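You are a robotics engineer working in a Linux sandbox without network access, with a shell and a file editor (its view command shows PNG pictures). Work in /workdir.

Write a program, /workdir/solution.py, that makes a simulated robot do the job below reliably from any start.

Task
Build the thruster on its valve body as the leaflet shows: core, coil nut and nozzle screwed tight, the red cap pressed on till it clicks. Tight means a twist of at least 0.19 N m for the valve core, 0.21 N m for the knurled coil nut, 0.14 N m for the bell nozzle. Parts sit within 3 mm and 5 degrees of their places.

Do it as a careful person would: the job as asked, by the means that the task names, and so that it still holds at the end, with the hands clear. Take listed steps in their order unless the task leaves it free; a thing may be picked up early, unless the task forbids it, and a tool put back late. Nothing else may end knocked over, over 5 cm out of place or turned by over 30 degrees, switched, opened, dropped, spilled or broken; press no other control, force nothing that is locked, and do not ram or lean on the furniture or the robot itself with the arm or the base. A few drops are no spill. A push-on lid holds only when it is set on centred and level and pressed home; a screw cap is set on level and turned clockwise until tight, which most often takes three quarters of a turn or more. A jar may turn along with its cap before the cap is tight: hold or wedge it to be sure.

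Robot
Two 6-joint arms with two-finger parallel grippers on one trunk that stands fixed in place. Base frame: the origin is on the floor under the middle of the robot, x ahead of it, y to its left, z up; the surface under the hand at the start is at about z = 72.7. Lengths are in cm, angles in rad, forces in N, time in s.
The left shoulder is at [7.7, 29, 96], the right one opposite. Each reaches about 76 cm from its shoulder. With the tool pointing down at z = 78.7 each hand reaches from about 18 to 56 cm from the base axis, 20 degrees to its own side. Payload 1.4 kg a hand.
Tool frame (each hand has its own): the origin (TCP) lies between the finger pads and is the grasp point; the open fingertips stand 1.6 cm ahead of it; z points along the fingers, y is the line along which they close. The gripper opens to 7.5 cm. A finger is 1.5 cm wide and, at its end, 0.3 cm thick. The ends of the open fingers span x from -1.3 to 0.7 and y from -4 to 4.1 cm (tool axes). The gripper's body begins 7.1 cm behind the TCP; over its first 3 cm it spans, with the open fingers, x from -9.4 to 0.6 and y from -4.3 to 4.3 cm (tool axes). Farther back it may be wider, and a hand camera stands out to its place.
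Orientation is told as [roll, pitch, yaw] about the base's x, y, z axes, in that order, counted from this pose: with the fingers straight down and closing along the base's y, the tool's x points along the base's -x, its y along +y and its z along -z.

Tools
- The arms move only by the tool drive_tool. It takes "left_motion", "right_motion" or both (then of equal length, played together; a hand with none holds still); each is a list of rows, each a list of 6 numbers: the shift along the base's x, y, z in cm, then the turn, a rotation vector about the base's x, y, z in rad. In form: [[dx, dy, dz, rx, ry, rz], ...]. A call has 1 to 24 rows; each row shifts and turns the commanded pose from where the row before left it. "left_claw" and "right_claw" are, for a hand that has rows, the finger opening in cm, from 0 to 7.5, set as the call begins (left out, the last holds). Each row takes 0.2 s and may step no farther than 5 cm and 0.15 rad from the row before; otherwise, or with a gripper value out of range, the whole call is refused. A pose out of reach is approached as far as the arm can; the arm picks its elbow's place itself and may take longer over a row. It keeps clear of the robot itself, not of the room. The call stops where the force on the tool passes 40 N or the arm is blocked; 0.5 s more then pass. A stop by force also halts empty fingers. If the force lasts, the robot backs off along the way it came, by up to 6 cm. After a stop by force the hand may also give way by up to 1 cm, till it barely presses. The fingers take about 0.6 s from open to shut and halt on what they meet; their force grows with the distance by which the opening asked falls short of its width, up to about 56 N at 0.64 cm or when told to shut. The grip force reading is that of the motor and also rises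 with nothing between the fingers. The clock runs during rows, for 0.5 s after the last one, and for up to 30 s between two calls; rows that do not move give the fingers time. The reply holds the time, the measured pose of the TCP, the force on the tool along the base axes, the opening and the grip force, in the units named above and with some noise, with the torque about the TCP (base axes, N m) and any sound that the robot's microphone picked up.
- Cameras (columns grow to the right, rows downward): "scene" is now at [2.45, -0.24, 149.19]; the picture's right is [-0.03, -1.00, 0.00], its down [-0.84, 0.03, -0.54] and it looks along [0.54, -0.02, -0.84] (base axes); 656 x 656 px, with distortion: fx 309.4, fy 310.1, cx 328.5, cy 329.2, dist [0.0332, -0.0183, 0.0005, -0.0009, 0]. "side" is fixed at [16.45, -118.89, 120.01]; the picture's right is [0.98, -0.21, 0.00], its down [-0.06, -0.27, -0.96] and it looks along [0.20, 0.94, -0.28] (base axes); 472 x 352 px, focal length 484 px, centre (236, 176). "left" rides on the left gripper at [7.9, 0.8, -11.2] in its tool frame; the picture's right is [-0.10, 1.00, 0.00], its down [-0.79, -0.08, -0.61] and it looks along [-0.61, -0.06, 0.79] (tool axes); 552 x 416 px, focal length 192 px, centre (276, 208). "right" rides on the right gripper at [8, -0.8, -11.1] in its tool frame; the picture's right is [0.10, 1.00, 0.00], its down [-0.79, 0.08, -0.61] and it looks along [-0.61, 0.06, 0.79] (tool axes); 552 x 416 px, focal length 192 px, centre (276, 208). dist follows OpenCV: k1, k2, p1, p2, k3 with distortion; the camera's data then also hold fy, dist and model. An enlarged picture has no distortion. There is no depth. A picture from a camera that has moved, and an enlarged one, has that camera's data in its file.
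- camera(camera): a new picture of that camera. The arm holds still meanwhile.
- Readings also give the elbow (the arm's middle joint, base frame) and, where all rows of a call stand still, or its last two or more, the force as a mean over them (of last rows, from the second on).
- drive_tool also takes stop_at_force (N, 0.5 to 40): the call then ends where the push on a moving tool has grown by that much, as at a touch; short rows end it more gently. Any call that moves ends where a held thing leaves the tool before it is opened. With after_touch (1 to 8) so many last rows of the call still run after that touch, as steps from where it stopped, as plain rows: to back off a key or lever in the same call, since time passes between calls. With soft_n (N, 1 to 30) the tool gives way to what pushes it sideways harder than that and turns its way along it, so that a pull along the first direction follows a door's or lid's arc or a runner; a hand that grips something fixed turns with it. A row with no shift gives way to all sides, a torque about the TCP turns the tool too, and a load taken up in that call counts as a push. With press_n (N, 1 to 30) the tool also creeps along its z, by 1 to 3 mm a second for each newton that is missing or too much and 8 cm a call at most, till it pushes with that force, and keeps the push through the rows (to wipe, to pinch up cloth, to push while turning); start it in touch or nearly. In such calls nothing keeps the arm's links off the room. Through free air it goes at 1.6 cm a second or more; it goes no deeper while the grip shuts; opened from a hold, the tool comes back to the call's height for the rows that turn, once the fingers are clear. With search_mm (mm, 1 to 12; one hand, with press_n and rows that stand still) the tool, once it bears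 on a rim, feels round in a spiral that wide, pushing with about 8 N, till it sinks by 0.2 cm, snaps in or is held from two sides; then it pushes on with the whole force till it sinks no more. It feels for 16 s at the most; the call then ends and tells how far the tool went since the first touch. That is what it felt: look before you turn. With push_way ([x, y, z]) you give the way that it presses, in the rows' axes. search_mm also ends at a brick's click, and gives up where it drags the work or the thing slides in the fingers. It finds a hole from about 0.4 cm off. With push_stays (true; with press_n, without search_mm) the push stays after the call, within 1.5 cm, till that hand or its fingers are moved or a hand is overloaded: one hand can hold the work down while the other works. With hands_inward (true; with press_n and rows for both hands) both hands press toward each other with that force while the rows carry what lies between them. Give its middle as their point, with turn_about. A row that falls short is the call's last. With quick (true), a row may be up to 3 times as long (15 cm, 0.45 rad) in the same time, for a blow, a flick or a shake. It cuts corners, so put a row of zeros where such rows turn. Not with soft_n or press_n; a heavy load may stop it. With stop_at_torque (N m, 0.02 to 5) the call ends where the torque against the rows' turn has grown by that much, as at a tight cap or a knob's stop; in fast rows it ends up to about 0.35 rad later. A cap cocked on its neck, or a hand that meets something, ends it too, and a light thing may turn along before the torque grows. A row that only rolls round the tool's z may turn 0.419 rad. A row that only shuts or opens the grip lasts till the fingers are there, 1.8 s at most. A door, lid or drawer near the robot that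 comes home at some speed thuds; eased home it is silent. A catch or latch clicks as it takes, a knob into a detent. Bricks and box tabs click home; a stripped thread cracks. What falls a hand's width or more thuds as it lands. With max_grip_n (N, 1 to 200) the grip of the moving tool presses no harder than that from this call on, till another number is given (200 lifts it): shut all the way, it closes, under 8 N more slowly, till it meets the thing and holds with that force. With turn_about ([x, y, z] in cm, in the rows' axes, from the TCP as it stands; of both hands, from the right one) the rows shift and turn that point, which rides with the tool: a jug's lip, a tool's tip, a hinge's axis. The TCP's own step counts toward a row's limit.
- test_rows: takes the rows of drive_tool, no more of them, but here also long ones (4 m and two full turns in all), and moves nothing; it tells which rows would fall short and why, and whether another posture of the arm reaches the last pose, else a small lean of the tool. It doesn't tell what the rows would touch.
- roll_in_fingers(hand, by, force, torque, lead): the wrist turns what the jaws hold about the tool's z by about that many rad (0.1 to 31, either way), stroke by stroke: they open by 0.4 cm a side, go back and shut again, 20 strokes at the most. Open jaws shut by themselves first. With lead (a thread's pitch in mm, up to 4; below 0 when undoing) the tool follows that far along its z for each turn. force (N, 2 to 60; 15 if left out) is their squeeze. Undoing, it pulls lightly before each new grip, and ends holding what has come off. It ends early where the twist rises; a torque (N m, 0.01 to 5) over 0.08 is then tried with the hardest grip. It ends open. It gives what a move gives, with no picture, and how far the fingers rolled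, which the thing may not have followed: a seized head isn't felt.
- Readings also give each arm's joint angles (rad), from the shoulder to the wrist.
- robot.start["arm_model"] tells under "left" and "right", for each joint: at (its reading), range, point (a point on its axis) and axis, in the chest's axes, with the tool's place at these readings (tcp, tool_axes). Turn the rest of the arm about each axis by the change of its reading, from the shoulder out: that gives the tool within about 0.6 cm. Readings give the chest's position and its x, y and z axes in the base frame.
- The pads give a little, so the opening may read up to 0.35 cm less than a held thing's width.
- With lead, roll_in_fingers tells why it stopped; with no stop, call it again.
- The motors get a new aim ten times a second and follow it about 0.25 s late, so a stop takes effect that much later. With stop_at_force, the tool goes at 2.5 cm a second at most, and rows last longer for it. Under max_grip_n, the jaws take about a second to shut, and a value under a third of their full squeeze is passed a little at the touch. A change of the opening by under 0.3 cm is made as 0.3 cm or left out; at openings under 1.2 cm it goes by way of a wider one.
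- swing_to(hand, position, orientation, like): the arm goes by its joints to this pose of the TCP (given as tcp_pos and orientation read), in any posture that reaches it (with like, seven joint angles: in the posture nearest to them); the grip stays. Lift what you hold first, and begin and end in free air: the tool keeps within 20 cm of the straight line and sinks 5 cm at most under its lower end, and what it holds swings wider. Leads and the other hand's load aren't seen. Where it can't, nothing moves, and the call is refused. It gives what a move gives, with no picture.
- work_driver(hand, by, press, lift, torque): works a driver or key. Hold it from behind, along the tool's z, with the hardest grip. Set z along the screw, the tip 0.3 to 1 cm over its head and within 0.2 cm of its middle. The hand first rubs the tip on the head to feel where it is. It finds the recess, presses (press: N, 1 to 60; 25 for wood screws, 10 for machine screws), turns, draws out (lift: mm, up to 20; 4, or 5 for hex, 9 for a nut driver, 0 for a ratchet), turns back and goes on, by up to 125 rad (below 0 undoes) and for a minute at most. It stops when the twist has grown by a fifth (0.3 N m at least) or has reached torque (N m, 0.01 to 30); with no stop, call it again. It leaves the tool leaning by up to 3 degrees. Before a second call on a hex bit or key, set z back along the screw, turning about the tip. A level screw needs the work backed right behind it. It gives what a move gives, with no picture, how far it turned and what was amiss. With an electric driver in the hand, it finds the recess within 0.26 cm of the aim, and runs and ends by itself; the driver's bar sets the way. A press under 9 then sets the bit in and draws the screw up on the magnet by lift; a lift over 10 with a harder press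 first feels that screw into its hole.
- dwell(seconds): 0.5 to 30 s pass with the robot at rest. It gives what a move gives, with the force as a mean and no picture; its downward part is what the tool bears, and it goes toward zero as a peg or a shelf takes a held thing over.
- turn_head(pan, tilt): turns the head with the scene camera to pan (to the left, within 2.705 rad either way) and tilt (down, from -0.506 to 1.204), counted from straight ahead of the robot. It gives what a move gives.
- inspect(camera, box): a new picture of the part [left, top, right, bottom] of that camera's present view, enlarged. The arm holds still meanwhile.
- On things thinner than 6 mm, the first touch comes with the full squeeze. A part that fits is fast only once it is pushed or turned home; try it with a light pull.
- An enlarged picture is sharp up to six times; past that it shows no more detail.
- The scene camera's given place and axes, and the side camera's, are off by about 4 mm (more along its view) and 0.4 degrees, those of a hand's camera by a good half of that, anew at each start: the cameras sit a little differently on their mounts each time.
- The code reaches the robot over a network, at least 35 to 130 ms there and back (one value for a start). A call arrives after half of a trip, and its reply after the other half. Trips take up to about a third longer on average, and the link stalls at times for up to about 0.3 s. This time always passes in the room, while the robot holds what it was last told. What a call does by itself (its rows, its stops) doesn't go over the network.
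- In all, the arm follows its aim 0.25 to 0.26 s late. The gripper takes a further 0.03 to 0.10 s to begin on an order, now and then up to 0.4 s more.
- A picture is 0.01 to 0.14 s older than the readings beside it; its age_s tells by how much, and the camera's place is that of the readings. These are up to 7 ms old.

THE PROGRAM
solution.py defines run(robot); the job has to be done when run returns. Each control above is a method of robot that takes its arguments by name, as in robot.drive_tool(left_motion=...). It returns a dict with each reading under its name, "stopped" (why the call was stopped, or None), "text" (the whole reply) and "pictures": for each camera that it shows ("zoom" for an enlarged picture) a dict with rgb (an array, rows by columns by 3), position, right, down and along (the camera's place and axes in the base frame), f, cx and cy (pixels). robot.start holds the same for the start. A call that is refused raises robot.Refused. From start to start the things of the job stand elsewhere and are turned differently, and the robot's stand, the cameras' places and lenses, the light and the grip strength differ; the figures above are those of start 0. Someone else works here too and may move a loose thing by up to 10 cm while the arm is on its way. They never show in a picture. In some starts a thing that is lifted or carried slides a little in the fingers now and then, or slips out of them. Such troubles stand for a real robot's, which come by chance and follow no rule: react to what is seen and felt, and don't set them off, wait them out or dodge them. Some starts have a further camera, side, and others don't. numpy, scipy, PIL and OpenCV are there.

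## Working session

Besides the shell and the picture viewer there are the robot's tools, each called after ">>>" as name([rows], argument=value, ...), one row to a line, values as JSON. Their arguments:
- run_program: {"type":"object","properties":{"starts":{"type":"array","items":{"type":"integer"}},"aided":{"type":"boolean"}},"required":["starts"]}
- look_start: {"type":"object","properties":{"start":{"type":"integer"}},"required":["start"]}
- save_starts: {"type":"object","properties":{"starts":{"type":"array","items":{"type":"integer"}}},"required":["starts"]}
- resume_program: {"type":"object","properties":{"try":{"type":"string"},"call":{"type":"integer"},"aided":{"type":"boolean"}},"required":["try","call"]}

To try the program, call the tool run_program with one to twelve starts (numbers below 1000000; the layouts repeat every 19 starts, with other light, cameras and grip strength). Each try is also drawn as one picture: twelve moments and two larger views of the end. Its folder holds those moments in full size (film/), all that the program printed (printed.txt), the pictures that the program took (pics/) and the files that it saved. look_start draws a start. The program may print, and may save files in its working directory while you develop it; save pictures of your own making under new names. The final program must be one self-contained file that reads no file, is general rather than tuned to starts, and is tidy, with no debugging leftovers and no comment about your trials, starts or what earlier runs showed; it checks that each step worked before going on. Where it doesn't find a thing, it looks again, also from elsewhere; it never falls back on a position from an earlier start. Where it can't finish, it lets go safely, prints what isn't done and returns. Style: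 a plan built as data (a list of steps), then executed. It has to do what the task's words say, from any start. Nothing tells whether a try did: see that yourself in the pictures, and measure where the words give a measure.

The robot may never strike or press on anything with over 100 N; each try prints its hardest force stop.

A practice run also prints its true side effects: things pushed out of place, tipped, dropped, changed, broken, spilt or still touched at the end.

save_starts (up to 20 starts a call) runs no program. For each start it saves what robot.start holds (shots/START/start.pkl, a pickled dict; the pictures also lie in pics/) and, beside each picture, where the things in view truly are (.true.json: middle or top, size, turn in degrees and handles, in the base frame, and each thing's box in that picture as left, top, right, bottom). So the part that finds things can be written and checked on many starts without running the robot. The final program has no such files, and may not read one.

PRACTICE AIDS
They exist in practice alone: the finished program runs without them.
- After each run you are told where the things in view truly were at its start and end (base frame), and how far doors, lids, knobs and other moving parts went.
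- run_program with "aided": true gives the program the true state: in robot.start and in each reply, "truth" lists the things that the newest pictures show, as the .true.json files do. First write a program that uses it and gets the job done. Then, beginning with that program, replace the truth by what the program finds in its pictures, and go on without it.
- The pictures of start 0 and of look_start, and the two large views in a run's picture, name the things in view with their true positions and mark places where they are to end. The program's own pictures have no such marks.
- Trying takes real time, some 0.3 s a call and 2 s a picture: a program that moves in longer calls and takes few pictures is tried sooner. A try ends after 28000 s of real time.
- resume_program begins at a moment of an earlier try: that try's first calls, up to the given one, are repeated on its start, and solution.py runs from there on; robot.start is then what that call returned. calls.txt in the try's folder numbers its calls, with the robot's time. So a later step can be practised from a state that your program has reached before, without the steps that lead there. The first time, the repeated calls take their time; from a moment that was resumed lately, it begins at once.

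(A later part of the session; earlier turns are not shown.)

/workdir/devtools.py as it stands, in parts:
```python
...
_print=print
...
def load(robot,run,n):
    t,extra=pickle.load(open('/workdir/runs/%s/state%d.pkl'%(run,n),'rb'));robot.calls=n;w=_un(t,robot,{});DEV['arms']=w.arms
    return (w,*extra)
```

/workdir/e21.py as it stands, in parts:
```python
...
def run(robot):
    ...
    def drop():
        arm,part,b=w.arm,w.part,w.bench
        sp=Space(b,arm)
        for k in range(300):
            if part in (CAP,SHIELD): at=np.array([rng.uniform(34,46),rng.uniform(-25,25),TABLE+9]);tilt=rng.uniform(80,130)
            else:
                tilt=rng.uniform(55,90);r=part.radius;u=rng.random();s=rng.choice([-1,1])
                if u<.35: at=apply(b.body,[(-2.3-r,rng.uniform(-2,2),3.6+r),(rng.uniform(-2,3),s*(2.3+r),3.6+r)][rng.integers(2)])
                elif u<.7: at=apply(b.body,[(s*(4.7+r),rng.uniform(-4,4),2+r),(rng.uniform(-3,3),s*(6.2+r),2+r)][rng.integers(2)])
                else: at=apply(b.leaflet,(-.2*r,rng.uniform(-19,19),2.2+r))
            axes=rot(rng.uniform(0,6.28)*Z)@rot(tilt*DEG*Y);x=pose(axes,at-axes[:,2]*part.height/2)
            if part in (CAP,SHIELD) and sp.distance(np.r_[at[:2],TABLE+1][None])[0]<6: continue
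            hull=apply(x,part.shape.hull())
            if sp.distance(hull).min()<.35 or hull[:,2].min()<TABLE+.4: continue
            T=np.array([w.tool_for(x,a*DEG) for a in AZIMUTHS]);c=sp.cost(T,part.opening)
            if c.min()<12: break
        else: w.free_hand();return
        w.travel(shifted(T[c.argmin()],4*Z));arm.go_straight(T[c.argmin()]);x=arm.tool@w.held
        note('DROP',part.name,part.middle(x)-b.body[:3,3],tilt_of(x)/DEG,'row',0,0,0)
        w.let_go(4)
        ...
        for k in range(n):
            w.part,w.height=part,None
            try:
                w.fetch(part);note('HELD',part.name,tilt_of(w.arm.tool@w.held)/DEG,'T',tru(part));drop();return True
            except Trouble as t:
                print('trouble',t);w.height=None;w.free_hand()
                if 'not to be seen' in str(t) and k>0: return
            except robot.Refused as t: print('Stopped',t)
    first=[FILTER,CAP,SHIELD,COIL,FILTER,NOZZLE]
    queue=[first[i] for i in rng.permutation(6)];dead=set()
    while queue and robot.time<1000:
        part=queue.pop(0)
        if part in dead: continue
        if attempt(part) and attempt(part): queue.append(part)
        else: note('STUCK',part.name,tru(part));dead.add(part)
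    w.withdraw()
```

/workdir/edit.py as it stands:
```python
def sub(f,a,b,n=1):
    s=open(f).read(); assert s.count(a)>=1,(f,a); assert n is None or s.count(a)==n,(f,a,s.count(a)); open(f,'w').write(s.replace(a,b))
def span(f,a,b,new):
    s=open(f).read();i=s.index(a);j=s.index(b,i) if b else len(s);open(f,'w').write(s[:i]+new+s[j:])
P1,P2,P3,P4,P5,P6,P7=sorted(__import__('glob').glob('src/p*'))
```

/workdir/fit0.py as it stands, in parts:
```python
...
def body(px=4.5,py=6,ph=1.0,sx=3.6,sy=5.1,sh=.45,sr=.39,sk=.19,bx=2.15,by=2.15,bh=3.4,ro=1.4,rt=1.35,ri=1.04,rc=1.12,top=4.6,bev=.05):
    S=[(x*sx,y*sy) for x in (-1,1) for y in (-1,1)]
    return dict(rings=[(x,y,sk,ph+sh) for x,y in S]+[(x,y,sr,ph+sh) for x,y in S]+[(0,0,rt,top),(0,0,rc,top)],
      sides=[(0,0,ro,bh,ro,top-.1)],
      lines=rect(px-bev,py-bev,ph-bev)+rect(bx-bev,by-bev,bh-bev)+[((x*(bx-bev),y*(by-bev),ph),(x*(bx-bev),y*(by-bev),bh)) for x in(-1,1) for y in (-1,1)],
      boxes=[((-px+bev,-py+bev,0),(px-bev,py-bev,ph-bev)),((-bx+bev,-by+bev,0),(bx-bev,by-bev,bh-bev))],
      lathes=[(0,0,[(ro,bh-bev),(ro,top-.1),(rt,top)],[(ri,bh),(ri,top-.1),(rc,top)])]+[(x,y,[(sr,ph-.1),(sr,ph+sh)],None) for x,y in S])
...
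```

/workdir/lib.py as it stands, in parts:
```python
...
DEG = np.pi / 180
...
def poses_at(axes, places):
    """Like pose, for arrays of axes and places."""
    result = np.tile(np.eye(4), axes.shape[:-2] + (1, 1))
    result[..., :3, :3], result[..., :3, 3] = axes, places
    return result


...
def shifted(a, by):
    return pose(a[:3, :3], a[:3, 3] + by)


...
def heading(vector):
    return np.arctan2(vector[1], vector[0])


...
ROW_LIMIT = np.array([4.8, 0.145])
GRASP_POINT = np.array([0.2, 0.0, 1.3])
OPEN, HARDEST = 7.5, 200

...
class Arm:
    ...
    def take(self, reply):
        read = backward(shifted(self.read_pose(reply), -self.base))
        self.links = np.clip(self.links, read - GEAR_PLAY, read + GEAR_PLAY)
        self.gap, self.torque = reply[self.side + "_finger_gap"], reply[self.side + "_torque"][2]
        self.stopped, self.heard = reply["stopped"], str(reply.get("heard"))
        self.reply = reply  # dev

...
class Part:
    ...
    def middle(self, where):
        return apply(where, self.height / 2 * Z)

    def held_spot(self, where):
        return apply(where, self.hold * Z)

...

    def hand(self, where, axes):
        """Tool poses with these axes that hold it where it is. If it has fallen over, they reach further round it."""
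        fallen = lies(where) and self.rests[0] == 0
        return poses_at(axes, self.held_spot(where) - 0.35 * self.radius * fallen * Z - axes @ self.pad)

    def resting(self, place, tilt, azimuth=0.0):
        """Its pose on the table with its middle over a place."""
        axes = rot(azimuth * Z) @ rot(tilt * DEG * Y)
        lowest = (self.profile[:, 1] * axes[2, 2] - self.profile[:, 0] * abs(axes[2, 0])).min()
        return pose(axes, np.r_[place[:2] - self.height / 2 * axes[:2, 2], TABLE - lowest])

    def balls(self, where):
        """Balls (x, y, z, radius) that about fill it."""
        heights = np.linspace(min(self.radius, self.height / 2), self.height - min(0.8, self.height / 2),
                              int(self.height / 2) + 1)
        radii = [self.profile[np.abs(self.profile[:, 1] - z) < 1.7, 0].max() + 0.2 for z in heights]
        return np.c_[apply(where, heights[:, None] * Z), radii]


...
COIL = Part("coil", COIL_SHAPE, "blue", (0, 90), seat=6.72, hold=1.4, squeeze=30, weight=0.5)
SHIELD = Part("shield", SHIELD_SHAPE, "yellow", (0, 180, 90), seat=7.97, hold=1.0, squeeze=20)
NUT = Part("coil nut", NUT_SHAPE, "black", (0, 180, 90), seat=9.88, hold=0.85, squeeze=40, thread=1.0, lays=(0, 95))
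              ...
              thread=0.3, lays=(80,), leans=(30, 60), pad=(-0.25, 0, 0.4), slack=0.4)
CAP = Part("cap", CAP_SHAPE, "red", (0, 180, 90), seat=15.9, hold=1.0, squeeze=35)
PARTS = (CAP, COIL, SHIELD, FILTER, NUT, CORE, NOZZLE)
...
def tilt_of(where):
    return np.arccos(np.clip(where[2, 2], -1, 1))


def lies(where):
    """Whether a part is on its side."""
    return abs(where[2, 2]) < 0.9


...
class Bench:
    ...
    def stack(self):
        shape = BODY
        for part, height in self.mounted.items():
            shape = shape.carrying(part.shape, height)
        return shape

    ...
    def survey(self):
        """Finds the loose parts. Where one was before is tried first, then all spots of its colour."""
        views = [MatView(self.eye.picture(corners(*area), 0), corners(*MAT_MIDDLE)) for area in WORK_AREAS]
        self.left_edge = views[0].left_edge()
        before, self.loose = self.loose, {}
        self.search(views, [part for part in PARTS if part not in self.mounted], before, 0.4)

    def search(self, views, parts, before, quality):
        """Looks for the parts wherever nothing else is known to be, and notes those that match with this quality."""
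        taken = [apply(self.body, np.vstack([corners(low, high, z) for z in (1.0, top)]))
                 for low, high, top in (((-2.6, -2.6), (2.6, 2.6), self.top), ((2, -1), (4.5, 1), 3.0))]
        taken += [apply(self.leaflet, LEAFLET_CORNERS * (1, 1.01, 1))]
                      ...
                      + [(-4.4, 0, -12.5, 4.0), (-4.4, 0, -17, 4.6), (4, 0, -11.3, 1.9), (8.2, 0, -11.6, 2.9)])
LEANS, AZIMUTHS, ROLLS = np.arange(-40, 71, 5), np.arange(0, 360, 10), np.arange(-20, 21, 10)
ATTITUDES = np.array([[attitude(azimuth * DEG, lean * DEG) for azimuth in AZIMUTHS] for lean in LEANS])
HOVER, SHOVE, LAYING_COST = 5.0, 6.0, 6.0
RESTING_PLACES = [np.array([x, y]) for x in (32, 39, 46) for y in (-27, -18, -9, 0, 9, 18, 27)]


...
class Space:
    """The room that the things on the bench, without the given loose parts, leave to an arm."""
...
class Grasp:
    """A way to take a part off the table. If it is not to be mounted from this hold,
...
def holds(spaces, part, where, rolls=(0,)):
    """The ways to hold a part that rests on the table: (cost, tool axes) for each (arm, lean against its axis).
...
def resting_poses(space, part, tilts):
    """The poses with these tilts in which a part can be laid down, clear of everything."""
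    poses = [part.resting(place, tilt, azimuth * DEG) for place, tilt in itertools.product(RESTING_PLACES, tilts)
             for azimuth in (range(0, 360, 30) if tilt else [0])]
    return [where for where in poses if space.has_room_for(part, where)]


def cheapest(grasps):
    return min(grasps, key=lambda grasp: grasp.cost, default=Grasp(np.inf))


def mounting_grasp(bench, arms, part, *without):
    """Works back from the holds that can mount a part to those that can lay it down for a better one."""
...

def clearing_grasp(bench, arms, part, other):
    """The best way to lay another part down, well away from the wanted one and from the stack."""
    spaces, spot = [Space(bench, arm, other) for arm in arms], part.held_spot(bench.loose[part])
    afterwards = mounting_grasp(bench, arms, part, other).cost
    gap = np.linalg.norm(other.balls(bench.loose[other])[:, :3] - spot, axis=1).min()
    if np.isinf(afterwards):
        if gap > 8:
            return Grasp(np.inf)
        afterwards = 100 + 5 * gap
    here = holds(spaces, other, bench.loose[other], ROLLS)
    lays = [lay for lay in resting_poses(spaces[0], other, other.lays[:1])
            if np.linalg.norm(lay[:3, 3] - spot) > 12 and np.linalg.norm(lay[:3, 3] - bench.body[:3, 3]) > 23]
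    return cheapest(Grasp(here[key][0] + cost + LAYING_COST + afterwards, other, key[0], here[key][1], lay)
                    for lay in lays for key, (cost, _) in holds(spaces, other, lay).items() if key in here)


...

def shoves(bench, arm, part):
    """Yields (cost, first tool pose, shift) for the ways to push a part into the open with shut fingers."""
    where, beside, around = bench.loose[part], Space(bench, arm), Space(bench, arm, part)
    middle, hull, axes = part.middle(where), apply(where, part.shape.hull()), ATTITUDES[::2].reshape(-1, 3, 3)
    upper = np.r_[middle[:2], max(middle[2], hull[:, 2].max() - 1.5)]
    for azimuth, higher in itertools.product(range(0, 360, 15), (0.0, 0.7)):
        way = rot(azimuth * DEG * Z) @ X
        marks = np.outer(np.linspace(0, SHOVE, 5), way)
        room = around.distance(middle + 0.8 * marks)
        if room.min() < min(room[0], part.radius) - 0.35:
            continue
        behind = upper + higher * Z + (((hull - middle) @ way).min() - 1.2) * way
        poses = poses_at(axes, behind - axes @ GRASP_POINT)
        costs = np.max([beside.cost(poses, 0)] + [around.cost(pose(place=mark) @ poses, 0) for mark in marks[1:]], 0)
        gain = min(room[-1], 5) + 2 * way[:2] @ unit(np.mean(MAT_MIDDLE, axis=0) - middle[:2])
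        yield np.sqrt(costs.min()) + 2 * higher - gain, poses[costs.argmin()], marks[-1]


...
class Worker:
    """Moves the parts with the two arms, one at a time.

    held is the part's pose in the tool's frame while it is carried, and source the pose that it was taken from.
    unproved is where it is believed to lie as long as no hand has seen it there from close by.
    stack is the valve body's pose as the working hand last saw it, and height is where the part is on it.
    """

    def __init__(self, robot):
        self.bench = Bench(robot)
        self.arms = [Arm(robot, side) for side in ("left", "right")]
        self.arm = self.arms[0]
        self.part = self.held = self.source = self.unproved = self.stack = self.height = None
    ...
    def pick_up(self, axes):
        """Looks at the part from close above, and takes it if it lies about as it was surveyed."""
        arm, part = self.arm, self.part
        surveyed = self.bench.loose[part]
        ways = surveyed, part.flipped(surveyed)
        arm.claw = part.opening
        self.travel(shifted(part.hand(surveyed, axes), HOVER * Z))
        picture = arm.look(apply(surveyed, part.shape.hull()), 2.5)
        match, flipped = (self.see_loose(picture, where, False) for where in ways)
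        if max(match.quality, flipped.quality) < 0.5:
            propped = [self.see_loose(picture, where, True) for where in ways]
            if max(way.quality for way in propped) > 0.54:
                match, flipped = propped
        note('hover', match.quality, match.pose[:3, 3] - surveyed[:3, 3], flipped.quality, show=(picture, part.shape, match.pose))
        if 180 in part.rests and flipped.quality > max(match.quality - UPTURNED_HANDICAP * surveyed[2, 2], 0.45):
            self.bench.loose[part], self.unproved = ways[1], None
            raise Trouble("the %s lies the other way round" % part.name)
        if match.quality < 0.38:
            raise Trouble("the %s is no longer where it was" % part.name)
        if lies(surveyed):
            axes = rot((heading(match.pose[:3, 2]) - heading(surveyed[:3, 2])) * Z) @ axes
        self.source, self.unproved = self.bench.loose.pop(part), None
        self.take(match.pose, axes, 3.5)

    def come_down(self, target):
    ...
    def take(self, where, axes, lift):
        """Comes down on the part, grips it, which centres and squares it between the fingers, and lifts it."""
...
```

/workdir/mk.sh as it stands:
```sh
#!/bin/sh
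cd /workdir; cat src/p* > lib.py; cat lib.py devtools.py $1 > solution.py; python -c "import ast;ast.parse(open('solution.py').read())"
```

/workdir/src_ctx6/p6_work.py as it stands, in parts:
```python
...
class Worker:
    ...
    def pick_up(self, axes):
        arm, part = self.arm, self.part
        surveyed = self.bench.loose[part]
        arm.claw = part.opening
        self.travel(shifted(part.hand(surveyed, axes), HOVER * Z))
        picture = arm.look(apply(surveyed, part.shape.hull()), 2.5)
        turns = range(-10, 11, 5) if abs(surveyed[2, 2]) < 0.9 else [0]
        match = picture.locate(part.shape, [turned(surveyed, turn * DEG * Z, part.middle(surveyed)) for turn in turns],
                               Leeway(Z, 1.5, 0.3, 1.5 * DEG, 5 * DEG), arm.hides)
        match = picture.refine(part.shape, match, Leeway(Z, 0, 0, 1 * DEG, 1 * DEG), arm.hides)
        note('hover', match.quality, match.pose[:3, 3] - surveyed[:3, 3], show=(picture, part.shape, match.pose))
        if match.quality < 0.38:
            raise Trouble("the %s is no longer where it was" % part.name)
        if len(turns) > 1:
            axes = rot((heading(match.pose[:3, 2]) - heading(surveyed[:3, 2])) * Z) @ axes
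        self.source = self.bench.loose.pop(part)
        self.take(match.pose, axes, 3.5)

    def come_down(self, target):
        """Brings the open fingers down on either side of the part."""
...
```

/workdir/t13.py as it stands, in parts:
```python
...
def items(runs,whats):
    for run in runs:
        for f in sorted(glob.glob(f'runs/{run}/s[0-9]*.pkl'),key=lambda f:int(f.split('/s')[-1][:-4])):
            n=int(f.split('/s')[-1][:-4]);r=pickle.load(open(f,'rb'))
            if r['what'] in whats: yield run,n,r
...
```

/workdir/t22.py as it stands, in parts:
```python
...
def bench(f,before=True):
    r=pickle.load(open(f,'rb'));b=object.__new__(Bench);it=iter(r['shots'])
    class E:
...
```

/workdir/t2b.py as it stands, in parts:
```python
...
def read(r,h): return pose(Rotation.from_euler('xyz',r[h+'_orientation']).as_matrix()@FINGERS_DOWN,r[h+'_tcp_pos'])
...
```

View /workdir/v/a.png

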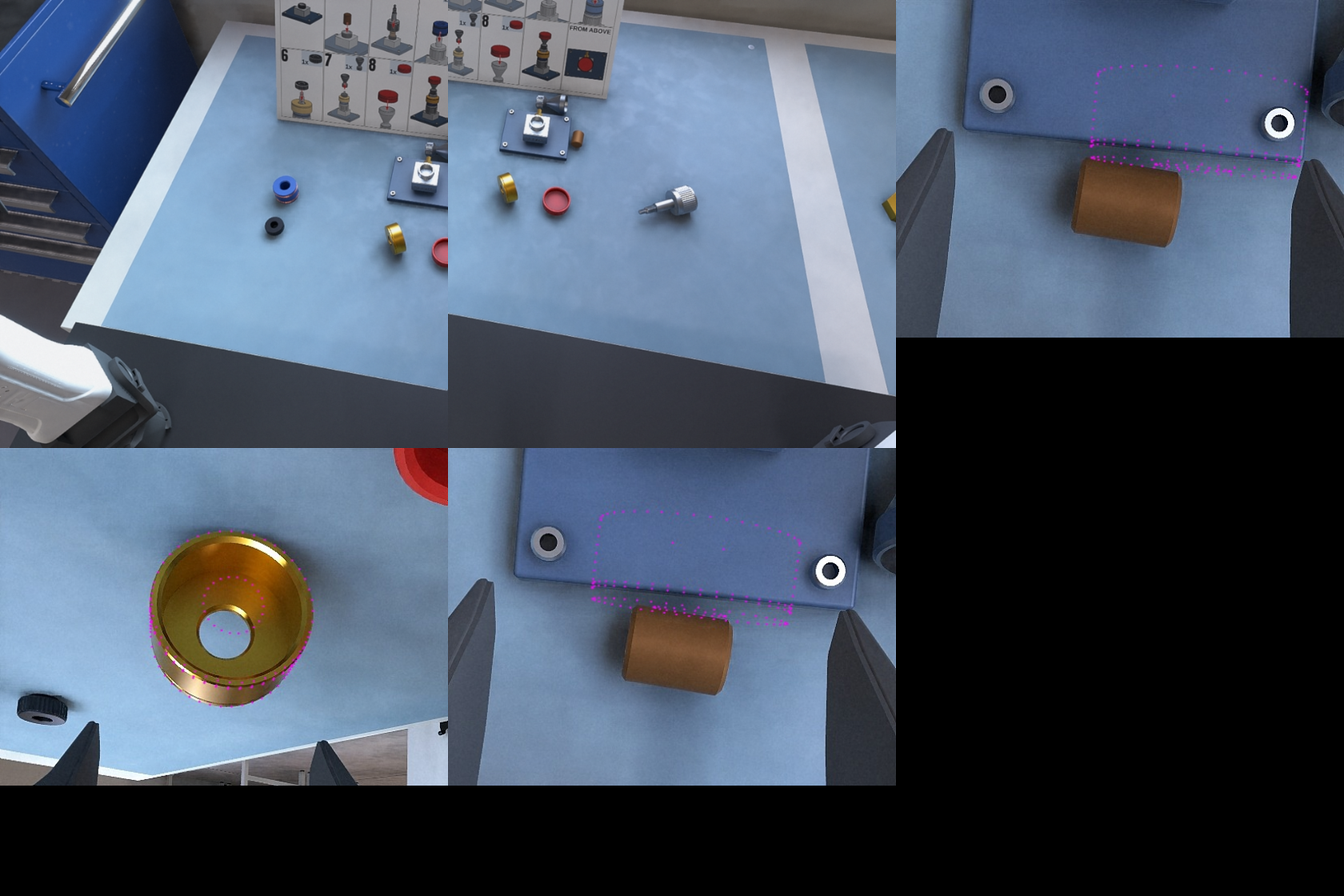

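```bash
cd /workdir && export OMP_NUM_THREADS=1 OPENBLAS_NUM_THREADS=1 && cat > /tmp/ed.py <<'E'
from edit import *
span(P4,'    def hand(self, where, axes):','    def resting(','''    def hand(self, where, axes):
        """Tool poses with these axes that hold it where it is. On its side, the fingertips reach well past its axis."""
        past = -((FINGERTIPS - self.pad) @ axes[..., 2, :, None]).min(-2)
        return poses_at(axes, self.held_spot(where) - axes @ self.pad - lies(where) * np.maximum(0.7 - past, 0) * Z)

''')
sub(P3,'''GRASP_POINT = np.array([0.2, 0.0, 1.3])
''','''GRASP_POINT, FINGERTIPS = np.array([0.2, 0.0, 1.3]), np.array([(0.6, 0, 1.6), (-0.7, 0, 1.6)])
''')
sub(P4,'''seat=7.97, hold=1.0, squeeze=20)''','''seat=7.97, hold=1.0, squeeze=20, lays=(0,))''')
sub(P4,'''seat=15.9, hold=1.0, squeeze=35)''','''seat=15.9, hold=1.0, squeeze=35, lays=(0,))''')
sub(P4,'''        self.search(views, [part for part in PARTS if part not in self.mounted], before, 0.4)
''','''        self.search(views, [part for part in PARTS if part not in self.mounted], before, 0.4)
        for part in self.loose.keys() & before.keys():
            now, then = self.loose[part], before[part]
            if now[:3, 2] @ then[:3, 2] < -0.9 and np.linalg.norm(part.middle(now) - part.middle(then)) < 1.0:
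                self.loose[part] = then
''')
sub(P4,'''        """Finds the loose parts. Where one was before is tried first, then all spots of its colour."""''','''        """Finds the loose parts. Where one was before is tried first, then all spots of its colour.
        Which way round a part lies is hard to see from afar, so one that has not moved is left as it was."""''')
sub(P5,'np.arange(-40, 71, 5)','np.arange(-75, 71, 5)')
sub(P5,'ATTITUDES[::2].reshape','ATTITUDES[1::2].reshape')
sub(P5,'''HOVER, SHOVE, LAYING_COST = 5.0, 6.0, 6.0
''','''HOVER, SHOVE, LAYING_COST = 5.0, 6.0, 6.0
TIPPING_TILT, TIPPING_HEIGHT = 55, 6.3
''')
span(P5,'def clearing_grasp(','def shoves(','''def moving_grasp(spaces, part, lays):
    """The best way to take a part from where it is to one of these poses."""
    here = holds(spaces, part, spaces[0].bench.loose[part], ROLLS)
    return cheapest(Grasp(here[key][0] + cost + LAYING_COST, part, key[0], here[key][1], lay)
                    for lay in lays for key, (cost, _) in holds(spaces, part, lay).items() if key in here)


def righting_grasp(bench, arms, part):
    """The best way to turn an upturned part over: the hand leans far one way to take it,
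    and the other way to tip it out as near the table as it can."""
    spaces = [Space(bench, arm, part) for arm in arms]
    lays = resting_poses(spaces[0], part, [TIPPING_TILT])
    return moving_grasp(spaces, part, [shifted(lay, TIPPING_HEIGHT * Z) for lay in lays])


def clearing_grasp(bench, arms, part, other):
    """The best way to lay another part down, well away from the wanted one and from the stack."""
    spaces, spot = [Space(bench, arm, other) for arm in arms], part.held_spot(bench.loose[part])
    afterwards = mounting_grasp(bench, arms, part, other).cost
    gap = np.linalg.norm(other.balls(bench.loose[other])[:, :3] - spot, axis=1).min()
    if np.isinf(afterwards):
        if gap > 8:
            return Grasp(np.inf)
        afterwards = 100 + 5 * gap
    lays = [lay for lay in resting_poses(spaces[0], other, other.lays[:1])
            if np.linalg.norm(lay[:3, 3] - spot) > 12 and np.linalg.norm(lay[:3, 3] - bench.body[:3, 3]) > 23]
    grasp = moving_grasp(spaces, other, lays)
    return replace(grasp, cost=grasp.cost + afterwards)


def choose_grasp(bench, arms, part):
    """The best way to take a part or, if another one is too much in the way, to take that away."""
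    grasp = mounting_grasp(bench, arms, part)
    if np.isinf(grasp.cost) and bench.loose[part][2, 2] < -0.9:
        grasp = righting_grasp(bench, arms, part)
    if grasp.cost < 3 * LAYING_COST:
        return grasp
    return cheapest([grasp] + [clearing_grasp(bench, arms, part, other) for other in bench.loose if other is not part])


''')
sub(P6,'''        self.source, self.unproved = self.bench.loose.pop(part), None
        self.take(match.pose, axes, 3.5)
''','''        self.source = self.bench.loose.pop(part)
        self.take(match.pose, axes, 3.5)
        self.unproved = None
''')
sub(P6,"unproved is where it is believed to lie as long as no hand has seen it there from close by.","unproved is where it is believed to lie as long as no hand has found it there.")
E
PYTHONPATH=$PYTHONPATH:. python /tmp/ed.py && ./mk.sh e21.py && cat > t46.py <<'E'
exec(open('lib.py').read());exec(open('devtools.py').read())
note=lambda *a,**k:None
import time,sys
class R: pass
w,=load(R(),'043_start119',35);b=w.bench
for P in (CAP,SHIELD,NUT):
  for at in [(24,0),(24,28),(28,-30),(34,0),(36,30),(44,-20),(46,44),(58,-20),(60,28),(66,-20),(45,4)]:
    b.loose={P:P.resting(np.array(at),180)};t0=time.time()
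    g=choose_grasp(b,w.arms,P)
    _print(P.name,at,'%.1f'%g.cost,*(() if g.arm is None else (g.arm.side,g.axes[:,2].round(2),P.middle(g.lay).round(1),'t%.0f h%.0f'%(tilt_of(g.lay)/DEG,heading(g.lay[:3,2])/DEG))),'%.1fs'%(time.time()-t0))
E
python t46.py
```

```text
cap (24, 0) 16.3 left [-0.66 -0.38 -0.64] [39.  27.  81.3] t55 h60 2.7s
cap (24, 28) 12.7 right [ 0.13  0.75 -0.64] [ 32.  -18.   81.3] t55 h90 2.5s
cap (28, -30) 12.8 left [ 0.26 -0.72 -0.64] [39.  27.  81.3] t55 h60 2.8s
cap (34, 0) 12.7 right [-0.13  0.75 -0.64] [ 32.  -18.   81.3] t55 h90 2.8s
cap (36, 30) 12.9 left [ 0.38 -0.66 -0.64] [39.  27.  81.3] t55 h60 2.7s
cap (44, -20) 12.7 right [ 0.26  0.72 -0.64] [ 32.  -18.   81.3] t55 h90 2.6s
cap (46, 44) 12.7 left [ 0.26  0.72 -0.64] [39.  27.  81.3] t55 h60 2.6s
cap (58, -20) 12.7 right [ 0.75 -0.13 -0.64] [ 32.  -18.   81.3] t55 h90 2.6s
cap (60, 28) 12.7 left [ 0.66  0.38 -0.64] [39.  27.  81.3] t55 h60 2.6s
cap (66, -20) 12.7 right [ 0.75  0.13 -0.64] [ 32.  -18.   81.3] t55 h90 2.6s
cap (45, 4) 12.7 right [ 0.72  0.26 -0.64] [ 32.  -18.   81.3] t55 h90 2.9s
shield (24, 0) 13.1 left [-0.66 -0.38 -0.64] [39.  27.  81.5] t55 h60 2.9s
shield (24, 28) 9.5 right [ 0.    0.77 -0.64] [ 32.  -18.   81.5] t55 h90 2.8s
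shield (28, -30) 9.6 left [ 0.26 -0.72 -0.64] [39.  27.  81.5] t55 h60 2.8s
shield (34, 0) 9.5 right [-0.13  0.75 -0.64] [ 32.  -18.   81.5] t55 h90 2.8s
shield (36, 30) 9.7 left [ 0.38 -0.66 -0.64] [39.  27.  81.5] t55 h60 2.8s
shield (44, -20) 9.6 right [ 0.26  0.72 -0.64] [ 32.  -18.   81.5] t55 h90 2.6s
shield (46, 44) 9.5 left [ 0.26  0.72 -0.64] [39.  27.  81.5] t55 h60 2.6s
shield (58, -20) 9.5 right [ 0.75 -0.13 -0.64] [ 32.  -18.   81.5] t55 h90 2.5s
shield (60, 28) 9.5 left [ 0.72  0.26 -0.64] [39.  27.  81.5] t55 h60 2.2s
shield (66, -20) 9.5 right [ 0.75  0.13 -0.64] [ 32.  -18.   81.5] t55 h90 2.4s
shield (45, 4) 9.5 right [ 0.72  0.26 -0.64] [ 32.  -18.   81.5] t55 h90 2.6s
coil nut (24, 0) 14.6 left [-0.59 -0.49 -0.64] [32.  18.  74.3] t95 h-120 2.8s
coil nut (24, 28) 14.2 right [ 0.13  0.75 -0.64] [ 32.  -18.   74.3] t95 h120 2.7s
coil nut (28, -30) 14.3 left [ 0.26 -0.72 -0.64] [32.  18.  74.3] t95 h-120 2.7s
coil nut (34, 0) 14.3 right [-0.13  0.75 -0.64] [ 32.  -18.   74.3] t95 h120 2.7s
coil nut (36, 30) 14.4 left [ 0.38 -0.66 -0.64] [32.  18.  74.3] t95 h-120 2.4s
coil nut (44, -20) 14.3 left [ 0.49 -0.59 -0.64] [32.  18.  74.3] t95 h-120 2.2s
coil nut (46, 44) 14.3 left [ 0.26  0.72 -0.64] [32.  18.  74.3] t95 h-120 2.3s
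coil nut (58, -20) 14.2 right [ 0.75 -0.13 -0.64] [ 32.  -18.   74.3] t95 h120 2.2s
coil nut (60, 28) 14.2 left [ 0.66  0.38 -0.64] [32.  18.  74.3] t95 h-120 2.2s
coil nut (66, -20) 14.2 right [ 0.75  0.13 -0.64] [ 32.  -18.   74.3] t95 h120 2.1s
coil nut (45, 4) 14.2 right [ 0.26  0.72 -0.64] [ 32.  -18.   74.3] t95 h120 2.2s
```

```bash
cd /workdir && sed -e 's/if part in (CAP,SHIELD)/if part in (CAP,SHIELD,NUT)/g' -e 's/first=\[FILTER,CAP,SHIELD,COIL,FILTER,NOZZLE\]/first=[CAP,SHIELD,CAP,SHIELD,NUT]/' -e 's/rng.permutation(6)/rng.permutation(5)/' -e 's/robot.time<1000/robot.time<600/' e21.py > e22.py && ./mk.sh e22.py
```

```text
(no output)
```

>>> run_program(starts=[0,2,5,7,8,11,12,15], aided=true)

```text
start 0: the program ran to its end; ended at 717 s after 370 calls; force stops 0; side effects: none; picture: runs/045_start0/film.png
truly, at the start (base frame, cm): sintered gas filter middle [41.8, -2.9, 74.0], turned -90.0 degrees; solenoid coil middle [44.2, 27.9, 74.1], turned -119.0 degrees; coil shield middle [49.2, -34.7, 73.6], turned 83.0 degrees; valve core middle [56.0, -26.0, 74.8], turned 23.0 degrees; knurled coil nut middle [48.3, 0.0, 73.4], turned 86.0 degrees; bell nozzle middle [43.6, -15.6, 74.3], turned 139.0 degrees; nozzle dust cap middle [54.2, 26.4, 73.5], turned 47.0 degrees; leaflet middle [70.6, 7.8, 86.0], turned -85.0 degrees
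truly, at the end (base frame, cm): sintered gas filter middle [41.8, -2.9, 74.0], turned -90.0 degrees; solenoid coil middle [44.2, 27.9, 74.1], turned -119.0 degrees; coil shield middle [38.1, -26.6, 73.6], turned 150.0 degrees; valve core middle [56.0, -26.0, 74.8], turned 23.0 degrees; knurled coil nut middle [35.0, -10.4, 73.4], turned 105.0 degrees; bell nozzle middle [43.6, -15.6, 74.3], turned 139.0 degrees; nozzle dust cap middle [43.2, 13.3, 73.5], turned -43.0 degrees; mirror segment middle [44.0, -67.0, 73.5], turned -96.0 degrees; mirror segment middle [44.0, -76.0, 73.5], turned -70.0 degrees; mirror segment middle [52.5, -67.0, 73.5], turned -76.0 degrees

start 2: the program ran to its end; ended at 639 s after 285 calls; force stops 0; side effects: none; picture: runs/045_start2/film.png
truly, at the start (base frame, cm): sintered gas filter middle [41.2, -9.3, 74.0], turned 153.0 degrees; solenoid coil middle [36.7, 30.4, 74.1], turned 166.0 degrees; coil shield middle [34.0, -15.0, 73.6], turned 53.0 degrees; valve core middle [25.6, -29.0, 74.8], turned -158.0 degrees; knurled coil nut middle [28.5, 3.5, 73.4], turned 171.0 degrees; bell nozzle middle [30.3, 9.7, 74.3], turned 51.0 degrees; nozzle dust cap middle [52.9, 33.5, 73.5], turned 151.0 degrees
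truly, at the end (base frame, cm): sintered gas filter middle [40.9, -8.3, 74.0], turned 152.0 degrees; solenoid coil middle [36.7, 30.4, 74.1], turned 166.0 degrees; coil shield middle [32.1, 18.2, 73.6], turned 90.0 degrees; valve core middle [25.6, -29.0, 74.8], turned -158.0 degrees; knurled coil nut middle [31.3, 4.2, 73.4], turned 150.0 degrees; bell nozzle middle [30.3, 9.7, 74.3], turned 51.0 degrees; nozzle dust cap middle [40.3, -19.0, 73.5], turned -61.0 degrees; mirror segment middle [34.0, -57.0, 73.5], turned -96.0 degrees; mirror segment middle [34.0, -66.0, 73.5], turned -70.0 degrees; mirror segment middle [42.5, -57.0, 73.5], turned -76.0 degrees; mirror segment middle [42.5, -66.0, 73.5], turned -87.0 degrees

start 5: the program ran to its end; ended at 676 s after 351 calls; force stops 0; side effects: none; picture: runs/045_start5/film.png
truly, at the start (base frame, cm): sintered gas filter middle [25.1, 12.6, 74.0], turned -83.0 degrees; solenoid coil middle [54.4, 24.8, 74.1], turned 119.0 degrees; coil shield middle [54.2, -30.0, 73.6], turned 93.0 degrees; valve core middle [40.9, -18.4, 74.8], turned 116.0 degrees; knurled coil nut middle [30.2, 0.1, 73.4], turned -103.0 degrees; bell nozzle middle [48.3, -7.2, 74.3], turned 123.0 degrees; nozzle dust cap middle [42.9, 45.5, 73.5], turned 14.0 degrees; mirror segment middle [39.0, -57.0, 73.5], turned -96.0 degrees; mirror segment middle [47.5, -57.0, 73.5], turned -76.0 degrees; mirror segment middle [39.0, -66.0, 73.5], turned -70.0 degrees; mirror segment middle [47.5, -66.0, 73.5], turned -87.0 degrees; leaflet middle [71.5, 12.9, 86.0], turned -89.0 degrees
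truly, at the end (base frame, cm): sintered gas filter middle [25.1, 12.6, 74.0], turned -83.0 degrees; solenoid coil middle [54.4, 24.8, 74.1], turned 119.0 degrees; coil shield middle [39.8, 21.0, 73.6], turned -54.0 degrees; valve core middle [40.9, -18.4, 74.8], turned 116.0 degrees; knurled coil nut middle [38.1, -1.5, 73.4], turned 31.0 degrees; bell nozzle middle [48.3, -7.2, 74.3], turned 123.0 degrees; nozzle dust cap middle [32.0, 8.2, 73.5], turned 145.0 degrees; mirror segment middle [39.0, -57.0, 73.5], turned -96.0 degrees; mirror segment middle [39.0, -66.0, 73.5], turned -70.0 degrees; mirror segment middle [47.5, -57.0, 73.5], turned -76.0 degrees; mirror segment middle [47.5, -66.0, 73.5], turned -87.0 degrees

start 7: the program ran to its end; ended at 675 s after 343 calls; force stops 0; side effects: none; picture: runs/045_start7/film.png
truly, at the start (base frame, cm): sintered gas filter middle [39.5, 24.7, 74.0], turned -126.0 degrees; solenoid coil middle [29.1, 38.8, 74.1], turned 141.0 degrees; coil shield middle [40.3, -6.0, 73.6], turned -38.0 degrees; valve core middle [34.1, 12.1, 74.8], turned -31.0 degrees; knurled coil nut middle [61.9, -13.1, 73.4], turned 171.0 degrees; bell nozzle middle [47.4, -5.5, 74.3], turned 156.0 degrees; nozzle dust cap middle [46.9, 16.5, 73.5], turned -30.0 degrees; leaflet middle [69.2, 20.2, 86.0], turned -92.0 degrees
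truly, at the end (base frame, cm): sintered gas filter middle [39.5, 24.7, 74.0], turned -126.0 degrees; solenoid coil middle [29.1, 38.8, 74.1], turned 141.0 degrees; coil shield middle [34.4, -12.4, 73.6], turned -76.0 degrees; valve core middle [34.1, 10.9, 74.3], turned -94.0 degrees; knurled coil nut middle [36.6, -21.4, 73.4], turned 79.0 degrees; bell nozzle middle [55.3, -5.0, 74.3], turned -148.0 degrees; nozzle dust cap middle [38.6, 10.6, 74.2], turned -164.0 degrees; mirror segment middle [39.0, -57.0, 73.5], turned -96.0 degrees; mirror segment middle [39.0, -66.0, 73.5], turned -70.0 degrees; mirror segment middle [47.5, -57.0, 73.5], turned -76.0 degrees; mirror segment middle [47.5, -66.0, 73.5], turned -87.0 degrees

start 8: the program ran to its end; ended at 616 s after 268 calls; force stops 0; side effects: none; picture: runs/045_start8/film.png
truly, at the start (base frame, cm): sintered gas filter middle [43.5, 21.0, 74.0], turned -60.0 degrees; solenoid coil middle [42.4, 51.5, 74.1], turned -19.0 degrees; coil shield middle [45.4, -13.8, 73.6], turned 121.0 degrees; valve core middle [49.1, -0.2, 74.8], turned 77.0 degrees; knurled coil nut middle [38.2, -30.6, 73.4], turned -72.0 degrees; bell nozzle middle [41.7, 29.8, 74.3], turned 43.0 degrees; nozzle dust cap middle [41.1, 11.9, 73.5], turned -99.0 degrees; mirror segment middle [39.0, -52.0, 73.5], turned -96.0 degrees; mirror segment middle [47.5, -52.0, 73.5], turned -76.0 degrees; leaflet middle [67.4, 33.7, 86.0], turned -76.0 degrees
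truly, at the end (base frame, cm): sintered gas filter middle [43.5, 21.0, 74.0], turned -60.0 degrees; solenoid coil middle [42.4, 51.5, 74.1], turned -19.0 degrees; coil shield middle [38.8, 2.9, 73.6], turned -125.0 degrees; valve core middle [49.1, -0.2, 74.8], turned 77.0 degrees; knurled coil nut middle [40.3, -18.4, 73.4], turned 64.0 degrees; bell nozzle middle [41.8, 30.0, 74.3], turned 39.0 degrees; nozzle dust cap middle [38.1, 27.7, 73.5], turned 75.0 degrees; mirror segment middle [39.0, -52.0, 73.5], turned -96.0 degrees; mirror segment middle [39.0, -61.0, 73.5], turned -70.0 degrees; mirror segment middle [47.5, -52.0, 73.5], turned -76.0 degrees; mirror segment middle [47.5, -61.0, 73.5], turned -87.0 degrees

start 11: the program ran to its end; ended at 627 s after 256 calls; force stops 0; side effects: none; picture: runs/045_start11/film.png
truly, at the start (base frame, cm): sintered gas filter middle [54.0, -8.1, 74.0], turned 78.0 degrees; solenoid coil middle [39.7, 18.9, 74.1], turned -36.0 degrees; coil shield middle [50.0, -35.2, 73.6], turned -91.0 degrees; valve core middle [43.1, -15.1, 74.8], turned 177.0 degrees; knurled coil nut middle [43.2, 9.1, 73.4], turned -16.0 degrees; bell nozzle middle [41.6, 40.7, 74.3], turned 78.0 degrees; nozzle dust cap middle [50.8, 19.6, 73.5], turned -4.0 degrees; leaflet middle [71.5, 12.8, 86.0], turned -95.0 degrees; mirror segment middle [39.0, -57.0, 73.5], turned -96.0 degrees
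truly, at the end (base frame, cm): sintered gas filter middle [54.0, -8.1, 74.0], turned 78.0 degrees; solenoid coil middle [39.7, 18.9, 74.1], turned -36.0 degrees; coil shield middle [45.3, -21.8, 73.6], turned 59.0 degrees; valve core middle [43.1, -15.1, 74.8], turned 177.0 degrees; knurled coil nut middle [42.2, 16.2, 73.4], turned -22.0 degrees; bell nozzle middle [41.6, 40.7, 74.3], turned 78.0 degrees; nozzle dust cap middle [33.2, 3.1, 73.5], turned 162.0 degrees; mirror segment middle [39.0, -57.0, 73.5], turned -96.0 degrees; mirror segment middle [39.0, -66.0, 73.5], turned -70.0 degrees; mirror segment middle [47.5, -57.0, 73.5], turned -76.0 degrees; mirror segment middle [47.5, -66.0, 73.5], turned -87.0 degrees

start 12: the program ran to its end; ended at 644 s after 280 calls; force stops 0; side effects: none; picture: runs/045_start12/film.png
truly, at the start (base frame, cm): sintered gas filter middle [43.4, -13.8, 74.0], turned -35.0 degrees; solenoid coil middle [53.5, 40.3, 74.1], turned -49.0 degrees; coil shield middle [45.0, -2.6, 73.6], turned 51.0 degrees; valve core middle [55.6, -7.3, 74.8], turned 171.0 degrees; knurled coil nut middle [51.8, -29.8, 73.4], turned -34.0 degrees; bell nozzle middle [37.9, 48.1, 74.3], turned 126.0 degrees; nozzle dust cap middle [34.5, 24.9, 73.5], turned 135.0 degrees; mirror segment middle [44.0, -52.0, 73.5], turned -96.0 degrees; mirror segment middle [52.5, -52.0, 73.5], turned -76.0 degrees
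truly, at the end (base frame, cm): sintered gas filter middle [43.4, -13.8, 74.0], turned -35.0 degrees; solenoid coil middle [53.5, 40.3, 74.1], turned -49.0 degrees; coil shield middle [41.4, 25.5, 73.6], turned -70.0 degrees; valve core middle [55.6, -7.3, 74.8], turned 171.0 degrees; knurled coil nut middle [35.8, -16.9, 73.4], turned -138.0 degrees; bell nozzle middle [37.9, 48.1, 74.3], turned 126.0 degrees; nozzle dust cap middle [40.6, 7.4, 73.5], turned -50.0 degrees; mirror segment middle [44.0, -52.0, 73.5], turned -96.0 degrees; mirror segment middle [44.0, -61.0, 73.5], turned -70.0 degrees; mirror segment middle [52.5, -52.0, 73.5], turned -76.0 degrees; mirror segment middle [52.5, -61.0, 73.5], turned -87.0 degrees

start 15: the program ran to its end; ended at 689 s after 377 calls; force stops 0; side effects: none; picture: runs/045_start15/film.png
truly, at the start (base frame, cm): sintered gas filter middle [48.1, 40.5, 74.0], turned 130.0 degrees; solenoid coil middle [56.5, 27.6, 74.1], turned -108.0 degrees; coil shield middle [45.2, -3.7, 73.6], turned -88.0 degrees; valve core middle [41.5, 10.6, 74.3], turned 24.0 degrees; knurled coil nut middle [50.6, 18.8, 73.4], turned 138.0 degrees; bell nozzle middle [32.7, -0.7, 74.3], turned 77.0 degrees; nozzle dust cap middle [52.6, 47.9, 73.5], turned -83.0 degrees
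truly, at the end (base frame, cm): sintered gas filter middle [48.1, 40.5, 74.0], turned 130.0 degrees; solenoid coil middle [56.5, 27.6, 74.1], turned -108.0 degrees; coil shield middle [34.3, -19.7, 73.6], turned -24.0 degrees; valve core middle [39.2, 9.2, 74.3], turned -8.0 degrees; knurled coil nut middle [49.6, 0.4, 73.4], turned -64.0 degrees; bell nozzle middle [32.7, -0.7, 74.3], turned 77.0 degrees; nozzle dust cap middle [45.1, 27.6, 73.5], turned -49.0 degrees; mirror segment middle [44.0, -52.0, 73.5], turned -96.0 degrees; mirror segment middle [44.0, -61.0, 73.5], turned -70.0 degrees; mirror segment middle [52.5, -52.0, 73.5], turned -76.0 degrees; mirror segment middle [52.5, -61.0, 73.5], turned -87.0 degrees
```

```bash
cd /workdir && python an21.py '045*' cap shield "coil nut" | cut -c1-240; grep -h -E "STOP|SOUND" runs/045*/log.txt | cut -c1-150 | sed 's/[0-9]\+/N/g' | sort | uniq -c
```

```text
start0 shield ok 284 [-20.9 -16.5] 73.6 180 !flip clear !flip clear t180 !flip t180 via t0
start0 cap ok 196 [-16.4  10. ] 73.5 180 t180 !flip t180 via t0
start0 cap ok 240 [-19.9  22.8] 73.5 180 t180 !flip t180 via t0
start0 shield ok 329 [-24. -21.] 73.6 180 t180 !flip t180 via t0
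start11 cap ok 54 [-12.3  -3.2] 73.5 180 t180 !flip t180 !flip t180 via t0
start11 cap ok 171 [-12.4  -6. ] 73.5 180 t180 !flip t180 via t0
start11 cap ok 215 [-10.7   7.1] 73.5 180 t180 !flip t180 via t0
start12 cap ok 58 [-17.2  19.3] 73.5 180 t180 !flip t180 via t0
start12 cap ok 247 [-20.5  -9.4] 75.0 90 clear !flip !flip !flip t90
start12 shield ok 170 [-13.9   7.1] 75.1 90 t90 !flip t90 !flip t90 !flip t90
start15 shield ok 54 [-10.3  -4.2] 73.6 180 t180 !flip t180 via t0
start15 shield ok 129 [-7.8 -7.2] 73.6 180 t180 via !LOST t180 !flip t180 via t0
start15 cap ok 218 [-14.1 -20.2] 73.5 180 clear !LOST !flip clear clear t180 via t0
start15 shield ok 325 [-22.9 -29.8] 73.6 0 clear !flip clear t0
start15 cap ok 255 [-13.7 -13.4] 75.0 90 t90 !flip t90 via t90
start2 coil nut ok 56 [ -4.5 -14.4] 73.4 180 t180 !flip t180 via t90
start2 shield ok 253 [-0.8 16.5] 73.6 0 !flip clear !flip clear t0
start2 cap ok 170 [-13.6  13.5] 73.5 180 t180 !flip t180 via t0
start2 cap ok 212 [ -7.2 -26.5] 73.5 180 t180 !flip t180 via t0
start5 shield ok 75 [ -9.3 -11.5] 73.6 180 t180 !flip t180 via t0
start5 cap ok 172 [-17.8  -7.2] 73.5 180 t180 !flip t180 via t180 !flip t180 via t0
start5 cap ok 246 [-14.8  -0.6] 73.5 180 t180 !flip t180 via t0 !moved t0
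start5 coil nut ok 312 [-2.3 16.4] 73.4 180 t180 !flip t180 via t90
start7 shield ok 76 [ -5.5 -16.2] 73.6 0 t0 !moved t0
start7 shield ok 100 [-9.6 -8.8] 73.6 180 t180 !flip t180 via t0
start7 coil nut ok 159 [-9.8 -8.7] 73.4 180 t180 !flip t180 via t90
start7 cap ok 219 [-15.9  -6.5] 73.5 180 t180 !flip t180 via t0
start7 cap ok 263 [-11.4  -0.5] 73.5 180 t180 !flip t180 via t0
start7 cap ok 303 [-11.1   6.6] 73.5 180 t180 !flip t180 via t0
start8 cap ok 53 [-16.8 -11. ] 73.5 180 t180 !flip t180 via t0
start8 cap ok 127 [-12.8   7.3] 73.5 180 t180 !flip t180 via t0
start8 shield ok 238 [-18.8  -5.6] 73.6 0 !flip clear !flip clear t0
start8 cap ok 165 [-9.8 -4.5] 73.5 180 t180 !flip t180 via t0
cap {'ok': 26}
shield {'ok': 26}
coil nut {'ok': 8}
      1    STOP N stopped in row N (right hand): the held thing left the tool; the commanded pose is now the measured one
```

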